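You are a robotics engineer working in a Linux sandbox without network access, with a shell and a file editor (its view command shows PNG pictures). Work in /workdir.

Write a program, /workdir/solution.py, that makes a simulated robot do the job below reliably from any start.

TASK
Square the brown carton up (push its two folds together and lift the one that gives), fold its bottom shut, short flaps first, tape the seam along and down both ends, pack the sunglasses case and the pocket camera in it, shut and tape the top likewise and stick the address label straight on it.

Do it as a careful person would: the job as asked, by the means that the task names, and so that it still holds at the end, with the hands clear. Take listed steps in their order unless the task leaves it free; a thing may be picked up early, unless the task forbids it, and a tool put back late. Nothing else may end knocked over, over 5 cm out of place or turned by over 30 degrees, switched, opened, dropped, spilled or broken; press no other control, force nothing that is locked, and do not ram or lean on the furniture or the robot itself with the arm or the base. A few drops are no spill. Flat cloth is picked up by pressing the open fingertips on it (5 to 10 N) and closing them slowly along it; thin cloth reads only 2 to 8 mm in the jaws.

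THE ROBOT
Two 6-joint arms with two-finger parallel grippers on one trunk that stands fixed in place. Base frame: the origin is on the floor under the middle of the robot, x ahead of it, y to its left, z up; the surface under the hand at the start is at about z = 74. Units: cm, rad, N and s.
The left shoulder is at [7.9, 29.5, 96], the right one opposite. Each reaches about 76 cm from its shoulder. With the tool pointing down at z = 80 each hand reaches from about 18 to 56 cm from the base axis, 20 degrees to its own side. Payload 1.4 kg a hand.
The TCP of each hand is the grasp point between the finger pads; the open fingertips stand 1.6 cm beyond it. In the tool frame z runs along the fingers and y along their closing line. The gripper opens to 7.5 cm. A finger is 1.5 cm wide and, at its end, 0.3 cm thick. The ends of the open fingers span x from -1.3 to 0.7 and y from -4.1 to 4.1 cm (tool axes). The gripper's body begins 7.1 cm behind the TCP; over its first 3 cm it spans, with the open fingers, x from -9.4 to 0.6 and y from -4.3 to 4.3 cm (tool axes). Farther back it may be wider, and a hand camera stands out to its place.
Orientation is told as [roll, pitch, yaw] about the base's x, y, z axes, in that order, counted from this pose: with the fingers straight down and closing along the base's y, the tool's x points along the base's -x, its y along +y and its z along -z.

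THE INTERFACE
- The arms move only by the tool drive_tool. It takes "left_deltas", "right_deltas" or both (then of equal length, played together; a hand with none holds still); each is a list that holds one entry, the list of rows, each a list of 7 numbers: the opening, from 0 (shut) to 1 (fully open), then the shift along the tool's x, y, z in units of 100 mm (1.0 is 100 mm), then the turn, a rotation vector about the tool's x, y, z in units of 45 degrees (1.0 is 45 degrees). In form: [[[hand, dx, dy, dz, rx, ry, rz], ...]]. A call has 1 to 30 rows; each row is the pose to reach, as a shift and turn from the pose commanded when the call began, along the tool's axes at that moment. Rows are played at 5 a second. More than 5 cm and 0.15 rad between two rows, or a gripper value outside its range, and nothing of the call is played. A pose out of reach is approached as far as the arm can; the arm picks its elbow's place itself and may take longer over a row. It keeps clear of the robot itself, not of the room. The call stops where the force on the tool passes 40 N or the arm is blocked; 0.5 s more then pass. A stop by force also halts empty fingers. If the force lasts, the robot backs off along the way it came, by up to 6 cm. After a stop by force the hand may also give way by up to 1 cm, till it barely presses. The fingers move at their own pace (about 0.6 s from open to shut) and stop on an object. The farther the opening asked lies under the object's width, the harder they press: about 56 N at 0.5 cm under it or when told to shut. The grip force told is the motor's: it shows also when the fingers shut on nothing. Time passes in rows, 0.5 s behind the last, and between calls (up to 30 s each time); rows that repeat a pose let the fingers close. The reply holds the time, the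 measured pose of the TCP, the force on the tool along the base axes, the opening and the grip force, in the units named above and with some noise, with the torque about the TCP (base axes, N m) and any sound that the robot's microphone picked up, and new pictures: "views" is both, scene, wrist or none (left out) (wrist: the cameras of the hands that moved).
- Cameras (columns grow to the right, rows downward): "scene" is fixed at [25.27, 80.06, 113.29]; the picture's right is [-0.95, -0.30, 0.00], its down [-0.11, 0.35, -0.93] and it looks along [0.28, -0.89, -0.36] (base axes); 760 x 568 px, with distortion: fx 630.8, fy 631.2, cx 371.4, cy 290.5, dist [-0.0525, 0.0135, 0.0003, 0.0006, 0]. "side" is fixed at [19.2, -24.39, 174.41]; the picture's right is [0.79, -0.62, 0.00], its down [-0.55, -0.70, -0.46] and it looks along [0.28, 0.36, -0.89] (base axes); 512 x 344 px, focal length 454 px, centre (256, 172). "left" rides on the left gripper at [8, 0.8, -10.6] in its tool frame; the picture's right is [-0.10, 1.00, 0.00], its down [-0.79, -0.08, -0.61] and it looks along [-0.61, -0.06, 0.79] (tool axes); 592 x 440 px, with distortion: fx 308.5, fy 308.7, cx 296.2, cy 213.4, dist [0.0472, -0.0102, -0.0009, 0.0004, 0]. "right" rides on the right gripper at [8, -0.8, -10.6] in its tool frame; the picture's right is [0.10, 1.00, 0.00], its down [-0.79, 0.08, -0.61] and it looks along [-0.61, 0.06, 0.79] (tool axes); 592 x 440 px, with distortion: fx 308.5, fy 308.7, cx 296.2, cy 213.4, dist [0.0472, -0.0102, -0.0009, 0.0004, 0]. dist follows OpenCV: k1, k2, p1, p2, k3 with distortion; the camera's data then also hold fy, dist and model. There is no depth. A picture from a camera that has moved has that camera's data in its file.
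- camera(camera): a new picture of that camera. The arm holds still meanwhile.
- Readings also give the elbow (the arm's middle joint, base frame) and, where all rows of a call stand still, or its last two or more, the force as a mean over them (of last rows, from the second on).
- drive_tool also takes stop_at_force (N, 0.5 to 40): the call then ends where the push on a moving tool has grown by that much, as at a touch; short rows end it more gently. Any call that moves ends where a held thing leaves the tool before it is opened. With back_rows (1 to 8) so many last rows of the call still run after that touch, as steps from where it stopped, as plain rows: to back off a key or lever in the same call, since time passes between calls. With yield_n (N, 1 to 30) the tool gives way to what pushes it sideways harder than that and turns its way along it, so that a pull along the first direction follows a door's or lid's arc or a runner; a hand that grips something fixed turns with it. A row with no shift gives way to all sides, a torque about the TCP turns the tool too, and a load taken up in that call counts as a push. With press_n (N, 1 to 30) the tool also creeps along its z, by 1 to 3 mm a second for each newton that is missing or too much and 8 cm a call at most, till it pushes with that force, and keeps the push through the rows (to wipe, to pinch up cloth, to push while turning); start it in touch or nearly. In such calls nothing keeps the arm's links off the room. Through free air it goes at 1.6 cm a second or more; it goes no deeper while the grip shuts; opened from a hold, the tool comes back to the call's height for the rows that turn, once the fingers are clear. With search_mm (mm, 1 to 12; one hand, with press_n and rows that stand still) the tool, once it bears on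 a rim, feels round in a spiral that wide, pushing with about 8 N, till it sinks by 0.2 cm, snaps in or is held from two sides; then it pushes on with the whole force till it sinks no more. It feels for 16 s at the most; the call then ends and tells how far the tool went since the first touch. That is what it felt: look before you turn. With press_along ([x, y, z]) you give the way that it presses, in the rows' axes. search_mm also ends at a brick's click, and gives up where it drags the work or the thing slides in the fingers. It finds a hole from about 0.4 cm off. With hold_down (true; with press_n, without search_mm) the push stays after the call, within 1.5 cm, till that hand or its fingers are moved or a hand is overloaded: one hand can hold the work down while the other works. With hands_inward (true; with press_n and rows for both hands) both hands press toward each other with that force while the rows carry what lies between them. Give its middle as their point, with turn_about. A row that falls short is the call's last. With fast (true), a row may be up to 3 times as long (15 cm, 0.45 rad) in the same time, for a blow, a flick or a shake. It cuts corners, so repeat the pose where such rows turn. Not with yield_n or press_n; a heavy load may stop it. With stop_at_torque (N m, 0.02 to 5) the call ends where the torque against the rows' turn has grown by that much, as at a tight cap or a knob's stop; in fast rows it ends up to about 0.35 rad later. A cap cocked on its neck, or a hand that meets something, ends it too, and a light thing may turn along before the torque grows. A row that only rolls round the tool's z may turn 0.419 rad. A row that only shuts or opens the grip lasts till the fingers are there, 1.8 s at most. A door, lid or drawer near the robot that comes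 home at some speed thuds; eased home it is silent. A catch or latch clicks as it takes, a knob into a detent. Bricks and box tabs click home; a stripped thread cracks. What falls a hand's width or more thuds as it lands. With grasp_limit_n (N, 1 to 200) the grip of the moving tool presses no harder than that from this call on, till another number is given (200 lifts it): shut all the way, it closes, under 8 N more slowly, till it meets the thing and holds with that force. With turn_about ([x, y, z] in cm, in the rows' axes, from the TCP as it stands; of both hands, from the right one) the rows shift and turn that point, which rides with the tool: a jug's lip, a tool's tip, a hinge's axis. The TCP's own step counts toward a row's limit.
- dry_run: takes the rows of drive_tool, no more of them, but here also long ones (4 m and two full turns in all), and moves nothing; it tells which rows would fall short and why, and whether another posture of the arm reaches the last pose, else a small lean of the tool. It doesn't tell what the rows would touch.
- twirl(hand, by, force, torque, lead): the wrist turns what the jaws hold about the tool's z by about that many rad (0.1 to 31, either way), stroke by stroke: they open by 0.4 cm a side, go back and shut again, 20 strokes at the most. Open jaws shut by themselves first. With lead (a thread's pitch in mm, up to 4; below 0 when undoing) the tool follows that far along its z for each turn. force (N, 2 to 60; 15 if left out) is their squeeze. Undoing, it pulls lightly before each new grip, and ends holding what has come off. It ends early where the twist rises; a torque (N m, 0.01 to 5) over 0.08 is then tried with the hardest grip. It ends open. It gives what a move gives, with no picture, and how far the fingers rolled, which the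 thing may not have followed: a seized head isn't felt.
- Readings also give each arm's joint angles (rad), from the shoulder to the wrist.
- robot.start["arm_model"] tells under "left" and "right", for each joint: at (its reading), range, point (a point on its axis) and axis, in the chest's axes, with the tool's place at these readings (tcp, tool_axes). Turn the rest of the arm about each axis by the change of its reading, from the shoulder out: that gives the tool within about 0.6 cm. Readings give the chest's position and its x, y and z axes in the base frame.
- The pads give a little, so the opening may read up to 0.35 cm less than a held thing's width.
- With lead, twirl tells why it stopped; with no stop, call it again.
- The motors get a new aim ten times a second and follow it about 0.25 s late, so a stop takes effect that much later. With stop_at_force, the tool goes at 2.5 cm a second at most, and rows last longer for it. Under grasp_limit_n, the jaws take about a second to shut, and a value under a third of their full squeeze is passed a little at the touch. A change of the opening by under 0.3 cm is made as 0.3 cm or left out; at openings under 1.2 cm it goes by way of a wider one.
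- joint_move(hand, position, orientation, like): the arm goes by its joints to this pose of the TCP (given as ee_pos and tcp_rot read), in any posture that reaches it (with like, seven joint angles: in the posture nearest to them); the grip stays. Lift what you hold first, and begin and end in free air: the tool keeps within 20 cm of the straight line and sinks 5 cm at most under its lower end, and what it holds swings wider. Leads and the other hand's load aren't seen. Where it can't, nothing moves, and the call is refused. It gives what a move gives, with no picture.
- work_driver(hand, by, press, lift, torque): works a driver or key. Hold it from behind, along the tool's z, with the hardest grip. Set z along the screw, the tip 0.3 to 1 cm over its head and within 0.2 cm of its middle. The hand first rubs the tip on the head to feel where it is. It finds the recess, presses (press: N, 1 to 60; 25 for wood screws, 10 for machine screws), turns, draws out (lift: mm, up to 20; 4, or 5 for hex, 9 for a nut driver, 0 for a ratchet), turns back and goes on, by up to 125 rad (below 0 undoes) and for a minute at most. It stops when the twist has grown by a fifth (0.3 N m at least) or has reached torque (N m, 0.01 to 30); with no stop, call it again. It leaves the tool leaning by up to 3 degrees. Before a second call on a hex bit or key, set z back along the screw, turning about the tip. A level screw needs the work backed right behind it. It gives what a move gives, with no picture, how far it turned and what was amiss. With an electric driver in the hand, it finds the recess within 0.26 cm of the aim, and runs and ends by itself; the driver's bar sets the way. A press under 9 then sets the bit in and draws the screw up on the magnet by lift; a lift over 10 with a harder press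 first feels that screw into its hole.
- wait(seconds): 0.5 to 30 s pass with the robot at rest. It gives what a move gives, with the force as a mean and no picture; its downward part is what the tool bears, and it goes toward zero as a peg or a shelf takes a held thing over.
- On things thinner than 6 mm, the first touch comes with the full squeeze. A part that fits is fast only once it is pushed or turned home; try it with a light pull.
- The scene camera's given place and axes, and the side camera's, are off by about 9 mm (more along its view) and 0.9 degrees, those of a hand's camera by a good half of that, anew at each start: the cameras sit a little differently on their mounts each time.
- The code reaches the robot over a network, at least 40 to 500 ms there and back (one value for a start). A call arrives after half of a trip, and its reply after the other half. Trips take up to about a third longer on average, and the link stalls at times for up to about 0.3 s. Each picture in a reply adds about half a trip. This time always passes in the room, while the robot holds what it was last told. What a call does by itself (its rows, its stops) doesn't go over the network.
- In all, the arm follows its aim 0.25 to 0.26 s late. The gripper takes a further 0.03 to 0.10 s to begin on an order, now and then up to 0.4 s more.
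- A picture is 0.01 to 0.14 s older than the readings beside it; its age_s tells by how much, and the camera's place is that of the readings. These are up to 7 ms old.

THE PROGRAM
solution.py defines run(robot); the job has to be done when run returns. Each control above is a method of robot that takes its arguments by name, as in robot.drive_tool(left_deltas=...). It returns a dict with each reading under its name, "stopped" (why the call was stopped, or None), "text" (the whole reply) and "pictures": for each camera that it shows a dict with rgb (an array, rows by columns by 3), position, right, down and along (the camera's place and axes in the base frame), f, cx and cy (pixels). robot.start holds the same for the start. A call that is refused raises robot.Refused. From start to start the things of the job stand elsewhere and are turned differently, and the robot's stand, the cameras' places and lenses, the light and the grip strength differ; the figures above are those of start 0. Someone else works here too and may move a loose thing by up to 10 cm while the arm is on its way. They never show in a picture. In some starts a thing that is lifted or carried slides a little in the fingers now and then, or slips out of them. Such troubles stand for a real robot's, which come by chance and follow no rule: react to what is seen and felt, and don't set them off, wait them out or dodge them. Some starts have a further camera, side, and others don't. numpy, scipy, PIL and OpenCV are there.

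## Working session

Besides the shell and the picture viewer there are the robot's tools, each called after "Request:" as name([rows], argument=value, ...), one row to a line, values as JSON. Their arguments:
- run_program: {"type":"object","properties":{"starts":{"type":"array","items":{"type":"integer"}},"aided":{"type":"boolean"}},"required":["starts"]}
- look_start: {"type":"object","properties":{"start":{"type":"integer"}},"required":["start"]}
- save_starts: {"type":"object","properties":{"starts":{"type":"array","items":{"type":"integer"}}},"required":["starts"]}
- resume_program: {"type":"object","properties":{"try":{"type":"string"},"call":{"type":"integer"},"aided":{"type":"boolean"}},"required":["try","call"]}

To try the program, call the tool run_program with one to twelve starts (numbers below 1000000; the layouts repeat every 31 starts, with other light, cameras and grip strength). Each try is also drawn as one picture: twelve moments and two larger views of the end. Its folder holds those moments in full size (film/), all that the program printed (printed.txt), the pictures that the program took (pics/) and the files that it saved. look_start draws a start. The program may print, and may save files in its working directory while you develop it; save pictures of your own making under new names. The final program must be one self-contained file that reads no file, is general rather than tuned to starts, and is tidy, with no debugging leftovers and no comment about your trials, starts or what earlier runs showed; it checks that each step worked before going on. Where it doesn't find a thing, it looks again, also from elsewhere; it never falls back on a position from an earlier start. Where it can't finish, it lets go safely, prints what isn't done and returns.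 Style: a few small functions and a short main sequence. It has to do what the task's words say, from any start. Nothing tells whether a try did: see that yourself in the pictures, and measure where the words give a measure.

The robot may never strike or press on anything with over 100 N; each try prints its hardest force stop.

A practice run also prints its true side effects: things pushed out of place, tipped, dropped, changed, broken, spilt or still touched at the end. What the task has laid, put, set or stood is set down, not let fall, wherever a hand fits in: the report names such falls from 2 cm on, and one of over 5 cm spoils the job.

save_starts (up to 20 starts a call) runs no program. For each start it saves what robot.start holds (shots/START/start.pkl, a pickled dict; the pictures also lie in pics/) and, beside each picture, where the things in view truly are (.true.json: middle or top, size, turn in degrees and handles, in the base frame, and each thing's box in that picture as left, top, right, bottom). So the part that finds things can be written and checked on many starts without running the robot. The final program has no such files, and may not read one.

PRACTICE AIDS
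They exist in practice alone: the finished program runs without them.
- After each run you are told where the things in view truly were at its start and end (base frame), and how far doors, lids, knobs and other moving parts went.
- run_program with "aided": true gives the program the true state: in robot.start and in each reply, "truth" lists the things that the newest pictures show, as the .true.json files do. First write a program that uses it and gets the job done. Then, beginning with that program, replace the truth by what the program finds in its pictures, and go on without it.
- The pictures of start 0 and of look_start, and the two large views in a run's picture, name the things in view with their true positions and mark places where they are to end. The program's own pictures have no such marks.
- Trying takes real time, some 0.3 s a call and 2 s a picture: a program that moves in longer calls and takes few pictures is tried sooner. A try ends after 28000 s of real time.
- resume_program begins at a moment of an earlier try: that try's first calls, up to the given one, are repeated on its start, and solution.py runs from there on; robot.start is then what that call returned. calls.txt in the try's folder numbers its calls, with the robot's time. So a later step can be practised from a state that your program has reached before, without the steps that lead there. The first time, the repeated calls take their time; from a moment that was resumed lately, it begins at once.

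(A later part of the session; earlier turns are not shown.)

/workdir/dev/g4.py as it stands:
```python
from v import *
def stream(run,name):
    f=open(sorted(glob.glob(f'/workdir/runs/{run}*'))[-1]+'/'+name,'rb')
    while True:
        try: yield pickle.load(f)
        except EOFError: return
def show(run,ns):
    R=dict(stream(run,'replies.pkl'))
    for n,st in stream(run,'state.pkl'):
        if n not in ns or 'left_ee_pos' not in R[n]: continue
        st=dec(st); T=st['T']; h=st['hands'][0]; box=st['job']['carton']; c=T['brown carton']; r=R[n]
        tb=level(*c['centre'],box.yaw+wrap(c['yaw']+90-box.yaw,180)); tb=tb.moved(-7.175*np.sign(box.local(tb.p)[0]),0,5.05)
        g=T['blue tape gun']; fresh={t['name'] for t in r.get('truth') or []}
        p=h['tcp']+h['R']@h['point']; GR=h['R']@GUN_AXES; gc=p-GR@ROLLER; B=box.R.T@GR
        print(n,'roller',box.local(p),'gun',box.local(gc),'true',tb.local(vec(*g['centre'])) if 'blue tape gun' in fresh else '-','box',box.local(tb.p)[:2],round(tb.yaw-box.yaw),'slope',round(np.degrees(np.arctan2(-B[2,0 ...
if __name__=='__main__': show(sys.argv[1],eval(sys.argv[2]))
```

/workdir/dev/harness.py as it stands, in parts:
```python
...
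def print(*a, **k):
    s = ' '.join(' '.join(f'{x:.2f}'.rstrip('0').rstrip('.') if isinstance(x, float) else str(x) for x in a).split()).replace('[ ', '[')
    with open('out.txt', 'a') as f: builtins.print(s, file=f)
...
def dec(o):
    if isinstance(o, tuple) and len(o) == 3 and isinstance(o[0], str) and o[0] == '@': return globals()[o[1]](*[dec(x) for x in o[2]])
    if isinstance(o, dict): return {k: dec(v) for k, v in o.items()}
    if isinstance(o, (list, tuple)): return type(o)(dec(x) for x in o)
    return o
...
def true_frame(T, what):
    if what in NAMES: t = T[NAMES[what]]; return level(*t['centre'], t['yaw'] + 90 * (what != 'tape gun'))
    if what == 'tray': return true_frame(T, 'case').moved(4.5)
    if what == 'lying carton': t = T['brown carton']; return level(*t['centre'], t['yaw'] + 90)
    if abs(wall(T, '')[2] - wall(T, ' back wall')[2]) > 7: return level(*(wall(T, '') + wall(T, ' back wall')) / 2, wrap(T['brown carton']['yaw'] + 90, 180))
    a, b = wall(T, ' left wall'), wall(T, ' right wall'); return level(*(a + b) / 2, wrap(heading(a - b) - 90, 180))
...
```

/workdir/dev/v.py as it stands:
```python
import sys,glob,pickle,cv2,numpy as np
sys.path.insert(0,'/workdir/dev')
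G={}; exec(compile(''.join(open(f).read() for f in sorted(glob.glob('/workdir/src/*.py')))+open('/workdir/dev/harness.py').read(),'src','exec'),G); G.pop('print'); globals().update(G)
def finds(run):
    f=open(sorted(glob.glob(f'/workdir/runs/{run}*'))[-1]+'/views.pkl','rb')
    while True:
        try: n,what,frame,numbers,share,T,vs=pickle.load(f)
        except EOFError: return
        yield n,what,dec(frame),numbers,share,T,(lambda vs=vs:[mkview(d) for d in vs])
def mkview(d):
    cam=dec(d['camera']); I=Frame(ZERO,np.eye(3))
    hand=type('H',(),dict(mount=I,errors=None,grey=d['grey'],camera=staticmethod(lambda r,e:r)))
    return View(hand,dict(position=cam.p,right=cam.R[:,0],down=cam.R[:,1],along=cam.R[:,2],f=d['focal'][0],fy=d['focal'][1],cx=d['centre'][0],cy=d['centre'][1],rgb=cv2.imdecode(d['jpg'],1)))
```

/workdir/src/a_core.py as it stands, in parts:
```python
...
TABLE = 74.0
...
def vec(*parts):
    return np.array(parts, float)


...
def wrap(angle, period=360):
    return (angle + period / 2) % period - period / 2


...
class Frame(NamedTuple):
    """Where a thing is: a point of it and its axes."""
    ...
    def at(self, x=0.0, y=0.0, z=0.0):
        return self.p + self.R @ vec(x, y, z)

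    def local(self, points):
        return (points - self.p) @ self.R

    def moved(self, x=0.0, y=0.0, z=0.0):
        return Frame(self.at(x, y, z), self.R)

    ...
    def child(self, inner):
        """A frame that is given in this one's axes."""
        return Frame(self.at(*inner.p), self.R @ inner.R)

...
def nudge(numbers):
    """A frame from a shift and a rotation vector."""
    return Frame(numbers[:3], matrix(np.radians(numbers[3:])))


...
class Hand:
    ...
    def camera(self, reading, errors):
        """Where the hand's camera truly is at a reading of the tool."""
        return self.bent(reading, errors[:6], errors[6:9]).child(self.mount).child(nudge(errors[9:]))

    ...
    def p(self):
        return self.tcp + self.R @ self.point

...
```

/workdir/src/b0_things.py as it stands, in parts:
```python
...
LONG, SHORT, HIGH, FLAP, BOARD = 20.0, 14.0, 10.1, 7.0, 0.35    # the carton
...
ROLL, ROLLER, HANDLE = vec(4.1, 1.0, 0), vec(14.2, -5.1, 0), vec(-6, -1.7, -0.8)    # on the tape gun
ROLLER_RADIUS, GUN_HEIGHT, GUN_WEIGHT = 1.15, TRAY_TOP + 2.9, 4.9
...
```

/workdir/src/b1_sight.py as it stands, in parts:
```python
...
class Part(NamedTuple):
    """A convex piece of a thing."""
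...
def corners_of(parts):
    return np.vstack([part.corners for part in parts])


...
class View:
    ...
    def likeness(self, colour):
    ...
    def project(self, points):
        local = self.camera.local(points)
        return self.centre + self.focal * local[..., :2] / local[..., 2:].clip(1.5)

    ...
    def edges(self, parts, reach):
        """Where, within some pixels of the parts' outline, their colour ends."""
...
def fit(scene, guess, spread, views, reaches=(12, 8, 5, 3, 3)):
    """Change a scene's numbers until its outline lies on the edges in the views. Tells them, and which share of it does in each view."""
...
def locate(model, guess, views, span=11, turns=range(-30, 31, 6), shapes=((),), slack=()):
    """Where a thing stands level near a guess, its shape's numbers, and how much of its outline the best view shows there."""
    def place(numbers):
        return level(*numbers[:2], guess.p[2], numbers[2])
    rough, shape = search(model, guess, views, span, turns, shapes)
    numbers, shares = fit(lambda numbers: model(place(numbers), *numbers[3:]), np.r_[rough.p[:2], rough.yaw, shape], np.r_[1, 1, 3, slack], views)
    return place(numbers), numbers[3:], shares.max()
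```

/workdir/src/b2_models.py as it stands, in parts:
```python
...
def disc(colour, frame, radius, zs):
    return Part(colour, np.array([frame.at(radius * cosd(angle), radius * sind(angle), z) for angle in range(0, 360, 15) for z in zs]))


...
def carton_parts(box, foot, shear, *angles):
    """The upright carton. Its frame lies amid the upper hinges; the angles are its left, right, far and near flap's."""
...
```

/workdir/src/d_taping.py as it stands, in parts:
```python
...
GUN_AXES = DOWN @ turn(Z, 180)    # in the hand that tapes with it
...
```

View /workdir/tmp/m.png

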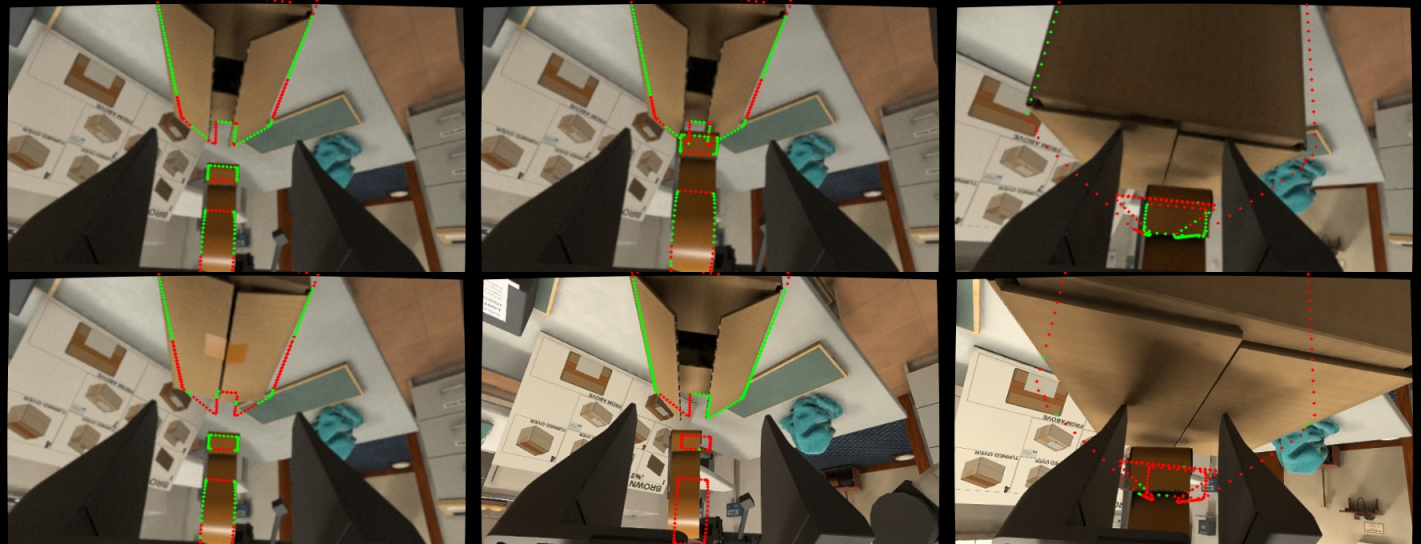

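```bash
cd /workdir/dev && cat > g5.py <<'EOF'
from v import *
from g4 import stream
for run in ('068','069'):
    S={n:dec(st) for n,st in stream(run,'state.pkl')}
    for n,what,frame,numbers,share,T,views in finds(run):
        if what not in ('sight','carton'): continue
        st=S[n]; vs=views(); t=true_frame(T,'carton')
        foot=frame.p[2]-TABLE-HIGH; model=lambda box,*shape: carton_parts(box,foot,*shape)
        fl=st['job']['flaps'] if n<330 else vec(90,90,80,80)
        for v in vs:
            f,sh,q=locate(model,frame,[v],span=2,turns=(-6,-3,0,3,6),shapes=[(0,*fl)],slack=(4,6,6,6,6))
            print(run,n,what,'prev',t.local(frame.p)[:2],round(frame.yaw-t.yaw,1),'now',t.local(f.p)[:2],round(f.yaw-t.yaw,1),sh.round(),round(q,2),'cam',t.local(v.camera.p))
EOF
python3 g5.py; cd ..; for s in 4 8 17; do grep -h 'seen.*carton' runs/067_start$s/out.txt | sed 's/.*err//' | tr '\n' ' '; echo; grep calibrated runs/067_start$s/out.txt | cut -c1-260; done
```

```text
068 276 carton prev [-0.7 -0.8] 2.6 now [ 0.1 -0.8] -0.8 [-1. 87. 84. 53. 49.] 0.81 cam [-24.4 -12.3  28.5]
068 276 carton prev [-0.7 -0.8] 2.6 now [-0.7 -0.8] 2.5 [-5. 87. 86. 42. 52.] 0.77 cam [ 10.9 -43.6  29.3]
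068 292 sight prev [-0.7 -0.8] 2.6 now [-0.2 -1. ] -0.1 [-9. 95. 94. 49. 50.] 0.9 cam [  0.7 -25.5  27.9]
068 297 sight prev [-0.7 -0.8] 2.6 now [-0.2 -1. ] -0.0 [-9. 95. 94. 49. 49.] 0.89 cam [  0.7 -25.5  27.9]
068 301 sight prev [-0.7 -0.8] 2.6 now [-0.2 -1.1] 0.0 [-9. 95. 94. 49. 50.] 0.87 cam [  0.7 -25.5  27.9]
068 336 sight prev [-0.8 -1.6] 4.1 now [-0.1 -0.8] 0.2 [-6. 91. 91. 77. 82.] 0.89 cam [  1.2 -26.1  27.9]
069 294 carton prev [0.4 0.7] 4.3 now [0.6 1.3] 0.3 [-0. 87. 86. 43. 50.] 0.75 cam [-26.2 -16.5  28.8]
069 294 carton prev [0.4 0.7] 4.3 now [0.1 0.8] 2.1 [-7. 86. 86. 34. 53.] 0.68 cam [ 12.6 -45.8  29.3]
069 297 carton prev [0.6 1.2] 0.9 now [0.6 1.3] 0.3 [-0. 87. 86. 43. 50.] 0.75 cam [-26.2 -16.5  28.8]
069 297 carton prev [0.6 1.2] 0.9 now [0.1 0.8] 2.1 [-7. 86. 86. 34. 53.] 0.68 cam [ 12.6 -45.8  29.3]
069 297 carton prev [0.6 1.2] 0.9 now [0.9 1.5] 1.2 [-2. 87. 86. 44. 51.] 0.86 cam [-22.3 -11.4  30.7]
069 314 sight prev [0.6 1.2] 0.9 now [0.9 1. ] 1.0 [-7. 85. 94. 41. 52.] 0.93 cam [  1.4 -24.2  28. ]
069 317 sight prev [0.6 1.2] 0.9 now [0.9 1. ] 0.9 [-8. 86. 94. 40. 52.] 0.92 cam [  1.4 -24.2  28. ]
069 322 sight prev [0.8 7.1] 5.5 now [0.8 1.3] 1.0 [-7. 93. 86. 40. 52.] 0.72 cam [  3.7 -18.2  28. ]
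[0. 0.]1 [0.3 -0.1]0 [0.5 -0.2]1 [0.8 -0.3]0 [0.7 0.3]-1 [0.6 0.5]-0 [1.1 0.5]-3 [0.7 0. ]1 [0.7 0.1]-0 [0.9 -0.1]-3 [0.4 0.4]3 [0.4 0.4]3 [0.7 -0. ]1 [0.1 -0.2]-1 [0.8 0.1]-1 [0.6 0.3]-0 [0.5 0.4]-0 [0.5 0.4]-0 [0.5 0.3]-0 [0.5 0.4]-0 [0.4 0.8]-0 [0.4 0.6]-0 [4.3 0.3]-85 [4.7 -0.2]-87 [4.3 0.1]-83 [4.7 -0.4]-88 [4.8 -0.6]-83 [3.8 -2.1]-78 [5.4 -0.6]-75 [5. -1.]-78 [5.1 -1.3]-76 
[59] calibrated [77. 99. 61. 81. 57. 65. 52. 50. 100. 73. 98. 95. 88. 96. 92. 70. 95. 79.] [0.2 0.1 0.4 1.2 -0.7 0.4 -0.1 -0.1 0.2 0.2 -0.2 0.9 -0.4 0.3 0.2] [-0.3 0.2 0.1 2.7 -0.9 1.3 0.1 0.1 -0.5 0.5 0.4 0.4 -0.1 0.3 0.1] L[27.3 35.7 106.6]e[-0. 0. 0.2] R[38
[0. 0.]1 [-0.4 -0.1]1 [-0.5 -0.8]1 [-1. -0.2]2 [-0.8 -0.2]1 [-0.3 -0.4]1 [0.4 0.1]-1 [0.4 0.2]-2 [0.6 -0.1]1 [0.6 -0.1]1 [0.5 -0.2]-0 [0. -0.4]4 [0.5 -0.3]1 [0.5 -0.2]1 [0.6 -0.3]1 [-0.3 -0.7]0 [0.4 -0.1]-1 [0.6 0.2]-1 [0.1 0. ]3 [0.3 0.1]2 [-0.6 1.3]-12 [0.2 0.9]-12 [0.6 14.6]-31 [0.6 14.3]-41 [1.8 -5. ]-86 [1.9 -5. ]-85 [1.7 -3.6]-78 
[59] calibrated [84. 86. 68. 96. 81. 69. 80. 79. 81. 97. 90. 97. 98. 91. 60. 59. 42. 60.] [0.1 -0.1 0. -2.8 2.1 -2.4 -0.2 -0.4 0.3 0.1 -0.4 -0.4 -0. 0.3 0.2] [-0.2 0.3 -0. -2.5 -0.7 -0.6 0.1 0.4 0.1 0.5 0.2 -0.2 -0.4 0.2 0. ] L[27.4 35.8 106.7]e[-0.2 -0.1 0.1]
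[0. 0.]-0 [-0.3 0.1]-1 [-0.1 0.1]-0 [-0.1 0.4]-1 [0.2 0. ]0 [0.3 0.3]-1 [0.1 0.2]-0 [0.1 0.2]-0 [0.1 0. ]-0 [0.1 0.4]0 [0.1 0.7]1 [0.1 0.1]-0 [-0. -0.]-0 [0.2 0.5]-1 [-0.2 0.4]0 [-0.1 0.3]-0 [0.4 0.3]-2 [0.4 0.4]-1 [0.3 0.1]-1 [0.2 0. ]0 [0.2 0.3]-0 [0.2 -0.1]-1 [0. 0.]-1 [-0.1 0. ]-0 [-0.2 0. ]1 
[59] calibrated [67. 98. 60. 79. 77. 81. 83. 67. 95. 72. 62. 94. 100. 86. 100. 95. 100. 89.] [0.2 -0. 0.3 0.8 -0.5 -1.1 -0.1 -0.1 0.3 -0.1 0.3 -0.4 -0.4 0.1 0.1] [-0.3 0.3 0.6 1.6 -1.2 1. 0.1 0.1 -0. -0.4 0.3 0. -0.2 0. 0.1] L[27.5 35.5 106.7]e[-0.2 0.2 0.1] R
```

```bash
cd /workdir/dev && cat > g6.py <<'EOF'
from v import *
from g4 import stream
def tape_parts(gun):
    return [Part("tape", corners_of([disc("", gun.moved(*middle), radius, (-2.4, 2.4)) for middle, radius in ((ROLL, 5.4), (ROLLER, ROLLER_RADIUS))]))]
ims=[]
for run in ('068','069'):
    S={n:dec(st) for n,st in stream(run,'state.pkl')}
    for n,what,frame,numbers,share,T,views in finds(run):
        if what!='sight': continue
        st=S[n]; vs=views(); h=st['hands'][0]; gun=Frame(h['tcp']+h['R']@h['point'],h['R']@GUN_AXES).moved(*-ROLLER)
        def held(k): return gun.moved(*HANDLE).child(nudge(k)).moved(*-HANDLE)
        k,q=fit(lambda k: tape_parts(held(k)),np.zeros(6),(.5,.5,.5,1,3,1),vs,(16,12,8,5,3))
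        t=true_frame(T,'carton'); g=T['blue tape gun']
        fl=st['job']['flaps'] if n<330 else vec(90,90,80,80)
        f,sh,_=locate(lambda box,*shape: carton_parts(box,7,*shape),frame,vs,span=2,turns=(-6,-3,0,3,6),shapes=[(0,*fl)],slack=(4,6,6,6,6))
        print(run,n,k,q.round(2),'roller',(held(k).at(*ROLLER)-gun.at(*ROLLER))@frame.R,'gun seen',f.local(held(k).p),'true',t.local(vec(*g['centre']))-5.05*Z,round(wrap(g['yaw']-t.yaw+90)),g['tilt'])
        v=vs[0]; P=tape_parts(held(k)); E=v.edges(P,3); im=v.rgb.copy()
        for p,w in zip(v.project(E.mix@corners_of(P)),E.weight): cv2.circle(im,tuple(np.int32(p*16).tolist()),12,(0,255,0) if w>0 else (255,0,0),-1,cv2.LINE_AA,4)
        ims.append(np.hstack([im[140:345,235:325,::-1],np.uint8(255*v.likeness('tape')[140:345,235:325,None].repeat(3,2))]))
cv2.imwrite('../tmp/m.png',np.hstack(ims))
EOF
python3 g6.py
```

```text
068 292 [-0.5 -1.1  0.2  0.2  0.5 -0.8] [0.9] roller [-0.   1.2 -0.8] gun seen [-1.8 23.8 19.2] true [-1.7 21.9 19.4] 4 91
068 297 [-0.3 -0.   0.2  0.5  1.2 -1.5] [0.7] roller [ 0.2  0.5 -0.4] gun seen [-1.8 26.8 15.1] true [-1.5 25.5 14.9] 4 90
068 301 [-0.  -1.   0.1  0.8  0.6 -0.5] [0.7] roller [ 0.2  0.7 -1. ] gun seen [-1.3 14.4 18.4] true [-1.3 13.  18.8] 4 91
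068 336 [-0.4 -1.2  0.3  0.1  0.6 -0.8] [0.8] roller [-0.   1.2 -1. ] gun seen [-2.5 22.7 19. ] true [-2.3 21.1 19.3] 5 91
069 314 [-0.1 -1.5 -0.2 -0.1  4.2 -1.1] [0.8] roller [ 1.7  1.2 -1.4] gun seen [ 0.4 23.9 18.2] true [ 0.5 22.7 18.3] 5 92
069 317 [-0.3 -1.4 -0.4 -0.2  4.5 -1. ] [0.9] roller [ 2.   1.1 -1.3] gun seen [ 0.7 24.4 18.5] true [ 0.8 23.5 18.4] 5 93
069 322 [ 0.2 -1.4 -0.2 -0.1  3.8 -0.3] [0.7] roller [ 1.6  0.9 -1.2] gun seen [-0.3 18.9 19.2] true [-0.3 17.8 19.6] 11 93
```

View /workdir/tmp/m.png

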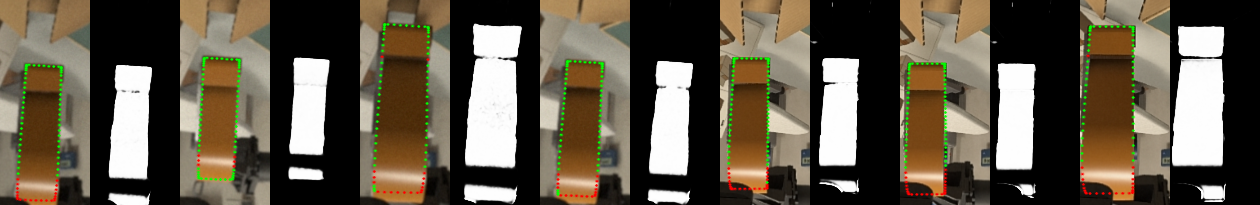

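```bash
cd /workdir/dev && cat > strip.py <<'EOF'
from v import *
def unroll(v,box,k=7):
    s,x=np.meshgrid(np.arange(-18,18,1/k),np.arange(-6,6,1/k)); e=LONG/2+BOARD
    P=np.stack([x,s.clip(-e,e),0.45-(abs(s)-e).clip(0)],-1); px=v.project(box.p+P@box.R.T).astype(np.float32)
    im=cv2.remap(v.rgb,px[...,0],px[...,1],cv2.INTER_LINEAR); c=box.local(v.camera.p)
    im[(abs(s)>e)&(np.sign(s)*c[1]<e+3)]=0
    return np.uint8(255*(im/255.)**0.7)[...,::-1]
if __name__=='__main__':
    ims=[]
    for run in sys.argv[1:]:
        for n,what,frame,numbers,share,T,views in finds(run):
            if what=='carton' and min(numbers[1:])>75:
                print(run,n); ims+=[unroll(v,frame) for v in views()[:2]]
    ims+=[ims[0]*0]*(-len(ims)%4)
    cv2.imwrite('../tmp/m.png',np.vstack([np.hstack(ims[i:i+4]) for i in range(0,len(ims),4)]))
EOF
python3 strip.py 067_start17 067_start4
```

```text
067_start17 345
067_start17 687
067_start4 360
```

View /workdir/tmp/m.png

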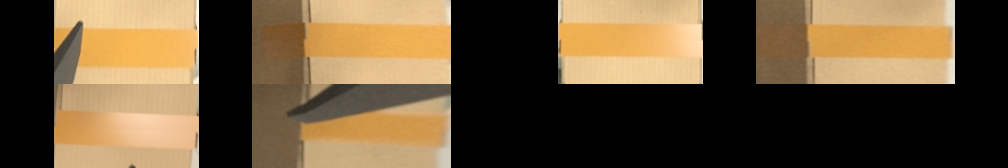

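```bash
cd /workdir && cat runs/*/out.txt 2>/dev/null | grep STOP | sed 's/\[[0-9]*\] //; s/[0-9.]\+/N/g' | cut -c1-170 | sort | uniq -c | sort -rn | head -12; cat runs/*/out.txt | grep heard | sed 's/\[[0-9]*\] //' | sort | uniq -c; sed -n '/== stand_up.*79/,/== pack_both/p' runs/067_start17/out.txt | cut -c1-125; sed -n '/\[412\]/,$p' runs/067_start4/out.txt | cut -c1-125 | head -20
```

```text
     11 STOP stopped in row N (left hand): the force on the tool passed its limit at N N (the readings are from after the stop); the commanded pose is now the measured one []
      6 STOP None ["left hand out of reach, approached as far as the arm can: row N (row N: the arm would meet the robot's body; short by N cm and N rad)"]
      5 STOPPED None ['right hand out of reach, approached as far as the arm can: row N (row N: joint N at its end (N is at the shoulder); short by N cm and N rad)']
      5 STOP None ['left hand out of reach, approached as far as the arm can: row N (row N: joint N at its end (N is at the shoulder); short by N cm and N rad)']
      4 STOPPED stopped in row N (left hand): the arm was blocked; the commanded pose is now the measured one []
      4 STOPPED None ['right hand out of reach, approached as far as the arm can: row N (row N: the arm is stretched; short by N cm and N rad)']
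      3 STOP stopped in row N (right hand): the held thing left the tool; the commanded pose is now the measured one []
      3 STOP stopped in row N (right hand): the force on the tool passed its limit at N N (the readings are from after the stop); the commanded pose is now the measured one []
      3 STOP stopped in row N (right hand): the arm was blocked (hand on something outside); the commanded pose is now the measured one []
      3 STOP None ['left hand out of reach, approached as far as the arm can: row N (row N: the arm is stretched; short by N cm and N rad)']
      2 STOPPED None ["right hand out of reach, approached as far as the arm can: row N (row N: the arm can't take that pose from this posture; short by N cm and N rad)"]
      2 STOPPED None ["left hand out of reach, approached as far as the arm can: row N (row N: the arm would meet the robot's body; short by N cm and N rad)"]
      1 F4 roller[39.9  0.4 92. ] beta42 F[ 0.3 -0.5  0.3] err[-0.1 -0.4  0.3] C[33.3, 0.6, 86.1] yaw-85.0 tilt90 bbf=90 btf=8 fbf=90 ftf=-6 lbf=90 lw=88 rbf=90 ['heard: rip']
      1 away roller[38.1 15.3 99.2] beta45 F[ 0.6 -0.3 -3.5] err[-0.2 -0.1  0.2] c[39.4  0.2] yaw4 bbf=90 fbf=90 ftf=1 ['heard: snap']
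      1 b25 roller[39.4 10.2 91.5] beta26 F[0.5 1.4 2. ] err[-0.1 -0.2  0.7] C[33.5, 0.7, 86.1] yaw-85.0 tilt90 bbf=90 fbf=90 ftf=-8 lbf=90 ltf=1 lw=88 rbf=90 ['heard: rip']
      1 b30 roller[39.6 10.2 91.6] beta31 F[ 0.4 -0.4 -1.9] err[-0.  -0.3  0.5] C[33.5, 0.7, 86.1] yaw-85.0 tilt90 bbf=90 btf=10 fbf=90 ftf=-8 lbf=90 lw=88 rbf=90 ['heard: rip']
      1 b54 roller[40.3 13.  86.7] beta54 F[-0.9  6.7 -4.4] err[-0.   0.2  0.1] c[40.6  1. ] yaw5 bbf=90 btf=10 fbf=90 ftf=-8 ['heard: snap']
      1 back roller[39.9 -3.1 92.6] beta74 F[-0.5  1.4  0.7] err[-0.1 -0.3 -0.1] c[39.4  0.2] yaw4 bbf=90 fbf=90 ftf=1 ['heard: rip']
      1 back roller[39.9 -4.6 92.6] beta75 F[-0.1  2.   0. ] err[-0.  -0.4 -0.1] c[39.4  0.2] yaw4 bbf=90 fbf=90 ftf=1 ['heard: rip']
      1 dz-1 roller[40.1 12.7 90.3] beta30 F[-1.   6.5 -3.4] err[-0.   0.1  0.3] C[33.5, 0.7, 86.1] yaw-85.0 tilt90 bbf=90 btf=10 fbf=90 ftf=-8 lbf=90 lw=88 rbf=90 ['heard: rip']
      1 dz-3 roller[38.9  9.1 91.5] beta16 F[-0.3  1.1  1.6] err[-0.1 -0.1  0.5] C[33.5, 0.7, 86.1] yaw-85.0 tilt90 bbf=90 fbf=90 ftf=-8 lbf=90 ltf=1 lw=88 rbf=90 ['heard: rip']
      1 dz-4 roller[39.8 12.6 86.9] beta31 F[-0.4  4.  -3.5] err[-0.   0.1  0.4] C[33.5, 0.6, 86.1] yaw-85.0 tilt90 bbf=90 btf=10 fbf=90 ftf=-8 lbf=90 lw=88 rbf=90 ['heard: rip']
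      1 dz-5 roller[39.7  8.2 90.8] beta11 F[-0.4  1.   8.4] err[-0.1 -0.1  0.9] C[33.5, 0.7, 86.1] yaw-85.0 tilt90 bbf=90 fbf=90 ftf=-8 lbf=90 ltf=1 lw=88 rbf=90 ['heard: rip']
      1 dz-5.5 roller[39.7 12.7 85.4] beta31 F[-0.4  3.6 -2.4] err[0.1 0.1 0.4] C[33.5, 0.6, 86.1] yaw-85.0 tilt90 bbf=90 btf=10 fbf=90 ftf=-8 lbf=90 lw=88 rbf=90 ['heard: rip']
      1 for hand, R in axes.items())) ~~~~~~~~^^^^^^^^^^^^^^^^^^^^^^^^^^^^^^^^^^^^^^^^^^^^^^^^^^^^^^ File "solution.py", line 866, in note print(f'[{g.n}]', tag, *a, *[f"{h.name[0].upper()}{h.p}e{h.way.p - h.p}" + (f'w{h.opening}' if h.way.grip == 0 and h.opening > 0.05 else '') for h in g.hands if not (resting(h) or h.aside)], gunerr(g), brief(g.T), 'RIP' * ('rip' in (g.last.get('heard') or ''))) ^^^^^^ AttributeError: 'Rig' object has no attribute 'last'
      1 heard rip, snap, rip
     17 heard snap
      4 heard snap, rip
      1 off roller[39.2 19.9 99.4] beta45 F[-1.9 -0.3 -6.1] err[-0.1  0.   0.3] C[33.5, 0.7, 86.1] yaw-85.0 tilt90 bbf=90 btf=10 fbf=90 ftf=-8 lbf=90 lw=88 rbf=90 ['heard: snap']
      1 touch roller[39.4 -1.5 92.6] beta75 F[ 0.9 -1.1  2.3] err[-0.  -0.4 -0.1] c[39.4  0.2] yaw4 bbf=90 fbf=90 ftf=1 ['heard: rip']
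      1 y3 roller[39.8  4.2 91.5] beta42 F[-0.3 -1.6  3.2] err[-0.1 -0.5  0.6] C[33.5, 0.6, 86.1] yaw-85.0 tilt90 bbf=90 btf=10 fbf=90 ftf=-8 lbf=90 lw=88 rbf=90 ['heard: rip']
      1 y6 roller[39.6  7.  91.5] beta42 F[ 0.8 -1.3  3.7] err[-0.1 -0.4  0.6] C[33.5, 0.6, 86.1] yaw-85.0 tilt90 bbf=90 btf=10 fbf=90 ftf=-8 lbf=90 lw=88 rbf=90 ['heard: rip']
      1 y9 roller[39.4 10.  91.5] beta42 F[ 1.1 -1.1  3.1] err[-0.1 -0.4  0.6] C[33.5, 0.7, 86.1] yaw-85.0 tilt90 bbf=90 btf=10 fbf=90 ftf=-8 lbf=90 lw=88 rbf=90 ['heard: rip']
[385] == stand_up C[43.9,7.3,79.2]y-90t90 bbf=90 btf=1 fbf=90 lbf=90 lw=88 rbf=90
[388] seen carton [36.6 7.2] -1 [4. 9. -1. 6. -3.] q90 err[0.2 0.5]-1
[397] == drag_to C[42.4,11.1,79.2]y-55t90 bbf=90 fbf=90 lbf=90 lw=88 rbf=90
[400] seen carton [36.1 6.7] 35 [4. 3. 1. 2. 3.] q82 err[-0.2 0.4]0
[403] seen case [40.6 -28.8] 61 q69 err[-0.4 -0.2]-1
[408] gripped [41.4, -28.1, 77.1] R[40.8 -28.8 76.8]e[-0.2 -0.1 -0.1]w5.17 C[42.4,11.1,79.2]y-55t90 bbf=90 fbf=90 lbf=90 lw=8
[412] over R[35.4 8.6 97. ]e[-0.1 0.1 0.1]w5.17 C[42.4,11.1,79.2]y-55t90 bbf=90 fbf=90 lbf=90 lw=88 rbf=90
[414] down [35.6, 9.5, 88.4] R[35.5 8.7 88.4]e[-0.2 -0.1 -0.3]w5.17 C[42.4,11.1,79.2]y-55t90 bbf=90 fbf=90 lbf=90 lw=88 rbf=9
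[415] down [35.7, 9.6, 83.2] R[35.5 8.8 83.2]e[-0. -0.1 -0.3]w5.17 C[42.4,11.1,79.2]y-55t90 bbf=90 fbf=90 lbf=90 lw=88 rbf=90
[416] down [35.5, 9.3, 80.5] R[35.2 8.6 80.6]e[0.1 0.1 0.2]w5.17 C[42.4,11.1,79.2]y-55t90 bbf=90 fbf=90 lbf=90 lw=88 rbf=90
[417] down [35.8, 9.7, 77.0] R[35.4 8.9 77. ]e[-0.1 -0.3 -0.4]w5.17 C[42.4,11.1,79.2]y-55t90 bbf=90 fbf=90 lbf=90 lw=88 rbf=9
[418] released [35.8, 9.7, 76.6] R[35.5 9. 77. ]e[-0.2 -0.4 -0.4] C[42.4,11.1,79.2]y-55t90 bbf=90 fbf=90 lbf=90 lw=88 rbf=90
[420] slid [32.3, 6.8, 76.6] R[34.5 8. 80.1]e[-0. 0.1 0.3] C[42.4,11.1,79.2]y-55t90 bbf=90 fbf=90 lbf=90 lw=88 rbf=90
[426] seen carton [36.2 6.6] 35 [4. 3. 3. 3. 7.] q88 err[-0.1 0.3]-0
[429] seen camera [36.6 -36. ] 60 q78 err[-0.5 -0. ]-2
[434] gripped [37.5, -35.5, 76.9] R[36.7 -36.1 76.1]e[-0.1 0.1 0. ]w5.61 C[42.4,11.1,79.2]y-55t90 bbf=90 fbf=90 lbf=90 lw=88 
[438] over R[35.5 8.4 97. ]e[0. 0.1 0.1]w5.61 C[42.4,11.1,79.2]y-55t90 bbf=90 fbf=90 lbf=90 lw=88 rbf=90
[440] down [35.6, 9.1, 88.6] R[35.3 8.6 88.1]e[0.1 -0. -0. ]w5.61 C[42.4,11.1,79.2]y-55t90 bbf=90 fbf=90 lbf=90 lw=88 rbf=90
[441] down [35.8, 9.4, 83.6] R[35.6 8.8 83.1]e[0.1 -0.1 -0.2]w5.61 C[42.4,11.1,79.2]y-55t90 bbf=90 fbf=90 lbf=90 lw=88 rbf=90
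[442] down [37.7, 10.7, 80.8] R[37.5 10.1 80.3]e[0.2 0. -0.2]w5.61 C[42.5,11.2,79.2]y-55t90 bbf=90 fbf=90 lbf=90 lw=88 rbf=90
[443] down [37.9, 11.0, 77.2] R[37.7 10.4 76.7]e[0.1 -0.2 -0.8]w5.61 C[42.5,11.3,79.2]y-54t90 bbf=90 fbf=90 lbf=90 lw=88 rbf=
[444] released [38.2, 11.0, 76.4] R[37.9 10.7 76.9]e[-0.1 -0.5 -1. ] C[42.6,11.6,79.2]y-51t90 bbf=90 fbf=90 ftf=-2 lbf=90 lw=
[448] == pack_both C[42.6,11.6,79.2]y-51t90 bbf=90 fbf=90 ftf=-2 lbf=90 lw=88 rbf=90
[412] == drag_to C[43.3,16.5,79.2]y-55t90 bbf=90 fbf=90 ftf=1 lbf=90 lw=87 rbf=90
[415] seen carton [36.7 12. ] 35 [4. 6. -0. 3. -1.] q76 err[0.6 0.3]-0
[418] seen case [46.9 -11.9] -2 q97 err[0.4 -0.1]-0
[423] gripped [47.8, -11.4, 77.1] R[46.9 -11.7 76.7]e[0. -0.2 -0. ]w5.18 C[43.3,16.5,79.2]y-55t90 bbf=90 fbf=90 ftf=1 lbf=90 
[427] over R[36. 13.9 97. ]e[-0. 0. 0.1]w5.18 C[43.3,16.6,79.2]y-55t90 bbf=90 btf=1 fbf=90 ftf=1 lbf=90 lw=87 rbf=90
[429] down [36.7, 14.3, 88.7] R[36. 14.1 88.5]e[-0. -0.2 -0.4]w5.18 C[43.3,16.6,79.2]y-55t90 bbf=90 btf=1 fbf=90 ftf=1 lbf=90
[430] down [36.8, 14.4, 83.3] R[36.1 14.1 83.1]e[0. -0.1 -0.2]w5.18 C[43.3,16.6,79.2]y-55t90 bbf=90 btf=1 fbf=90 ftf=1 lbf=90
[431] down [36.6, 14.0, 80.3] R[35.9 13.8 80.2]e[0.1 0.1 0.6]w5.18 C[43.3,16.6,79.2]y-55t90 bbf=90 btf=1 fbf=90 ftf=1 lbf=90 
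[432] down [36.8, 14.1, 77.1] R[36. 14. 76.9]e[-0.1 -0.1 -0.3]w5.18 C[43.3,16.6,79.2]y-55t90 bbf=90 btf=1 fbf=90 ftf=1 lbf=90
[433] released [36.9, 14.2, 76.6] R[36.1 14.1 76.8]e[-0.1 -0.2 -0.3] C[43.3,16.6,79.2]y-55t90 bbf=90 btf=1 fbf=90 ftf=1 lbf=9
[435] slid [33.5, 11.8, 76.6] R[35.1 13.4 80.1]e[0. -0. 0.2] C[43.3,16.6,79.2]y-55t90 bbf=90 btf=1 fbf=90 lbf=90 lw=87 rbf=90
[441] seen carton [36.8 12.1] 35 [4. 6. -0. 3. 1.] q78 err[0.5 0.4]-0
[444] seen camera [38.7 -11.5] -3 q88 err[0.5 -0. ]-1
[449] gripped [39.6, -11.0, 76.9] R[40.1 -8.1 81.9]e[-1.4 -3.3 -5.8]w1.15 C[44.6,17.6,79.5]y-52t90 bbf=90 btf=20 fbf=90 lbf=9
[450] STOP stopped in row 5 (right hand): the held thing left the tool; the commanded pose is now the measured one []
[453] over R[35.9 14.1 97. ]e[0.1 -0.1 0.1] C[39.8,20.5,79.2]y-29t90 bbf=90 btf=9 fbf=90 lbf=90 lw=87 rbf=90 rtf=-1
[455] down [39.6, -11.0, 76.9] R[35.8 14.1 88.4]e[0.2 -0. -0.3] C[39.8,20.5,79.2]y-29t90 bbf=90 btf=9 fbf=90 lbf=90 lw=87 rbf
[456] down [39.6, -11.0, 76.9] R[37.1 15.8 86.8]e[-1. -1.7 -4. ] C[39.7,20.5,79.2]y-29t90 bbf=90 btf=22 fbf=90 lbf=90 lw=87 r
[457] down [39.6, -11.0, 76.9] R[39.5 17.7 83.1]e[-1.2 -2. -3. ] C[41.0,18.7,79.2]y-37t90 bbf=90 btf=74 fbf=90 lbf=90 lw=87 r
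[458] down [39.6, -11.0, 76.9] R[38.7 16.3 77. ]e[-0.4 -0.7 -1.1] C[41.2,17.6,79.2]y-40t90 bbf=90 btf=126 fbf=90 lbf=90 lw=87
```

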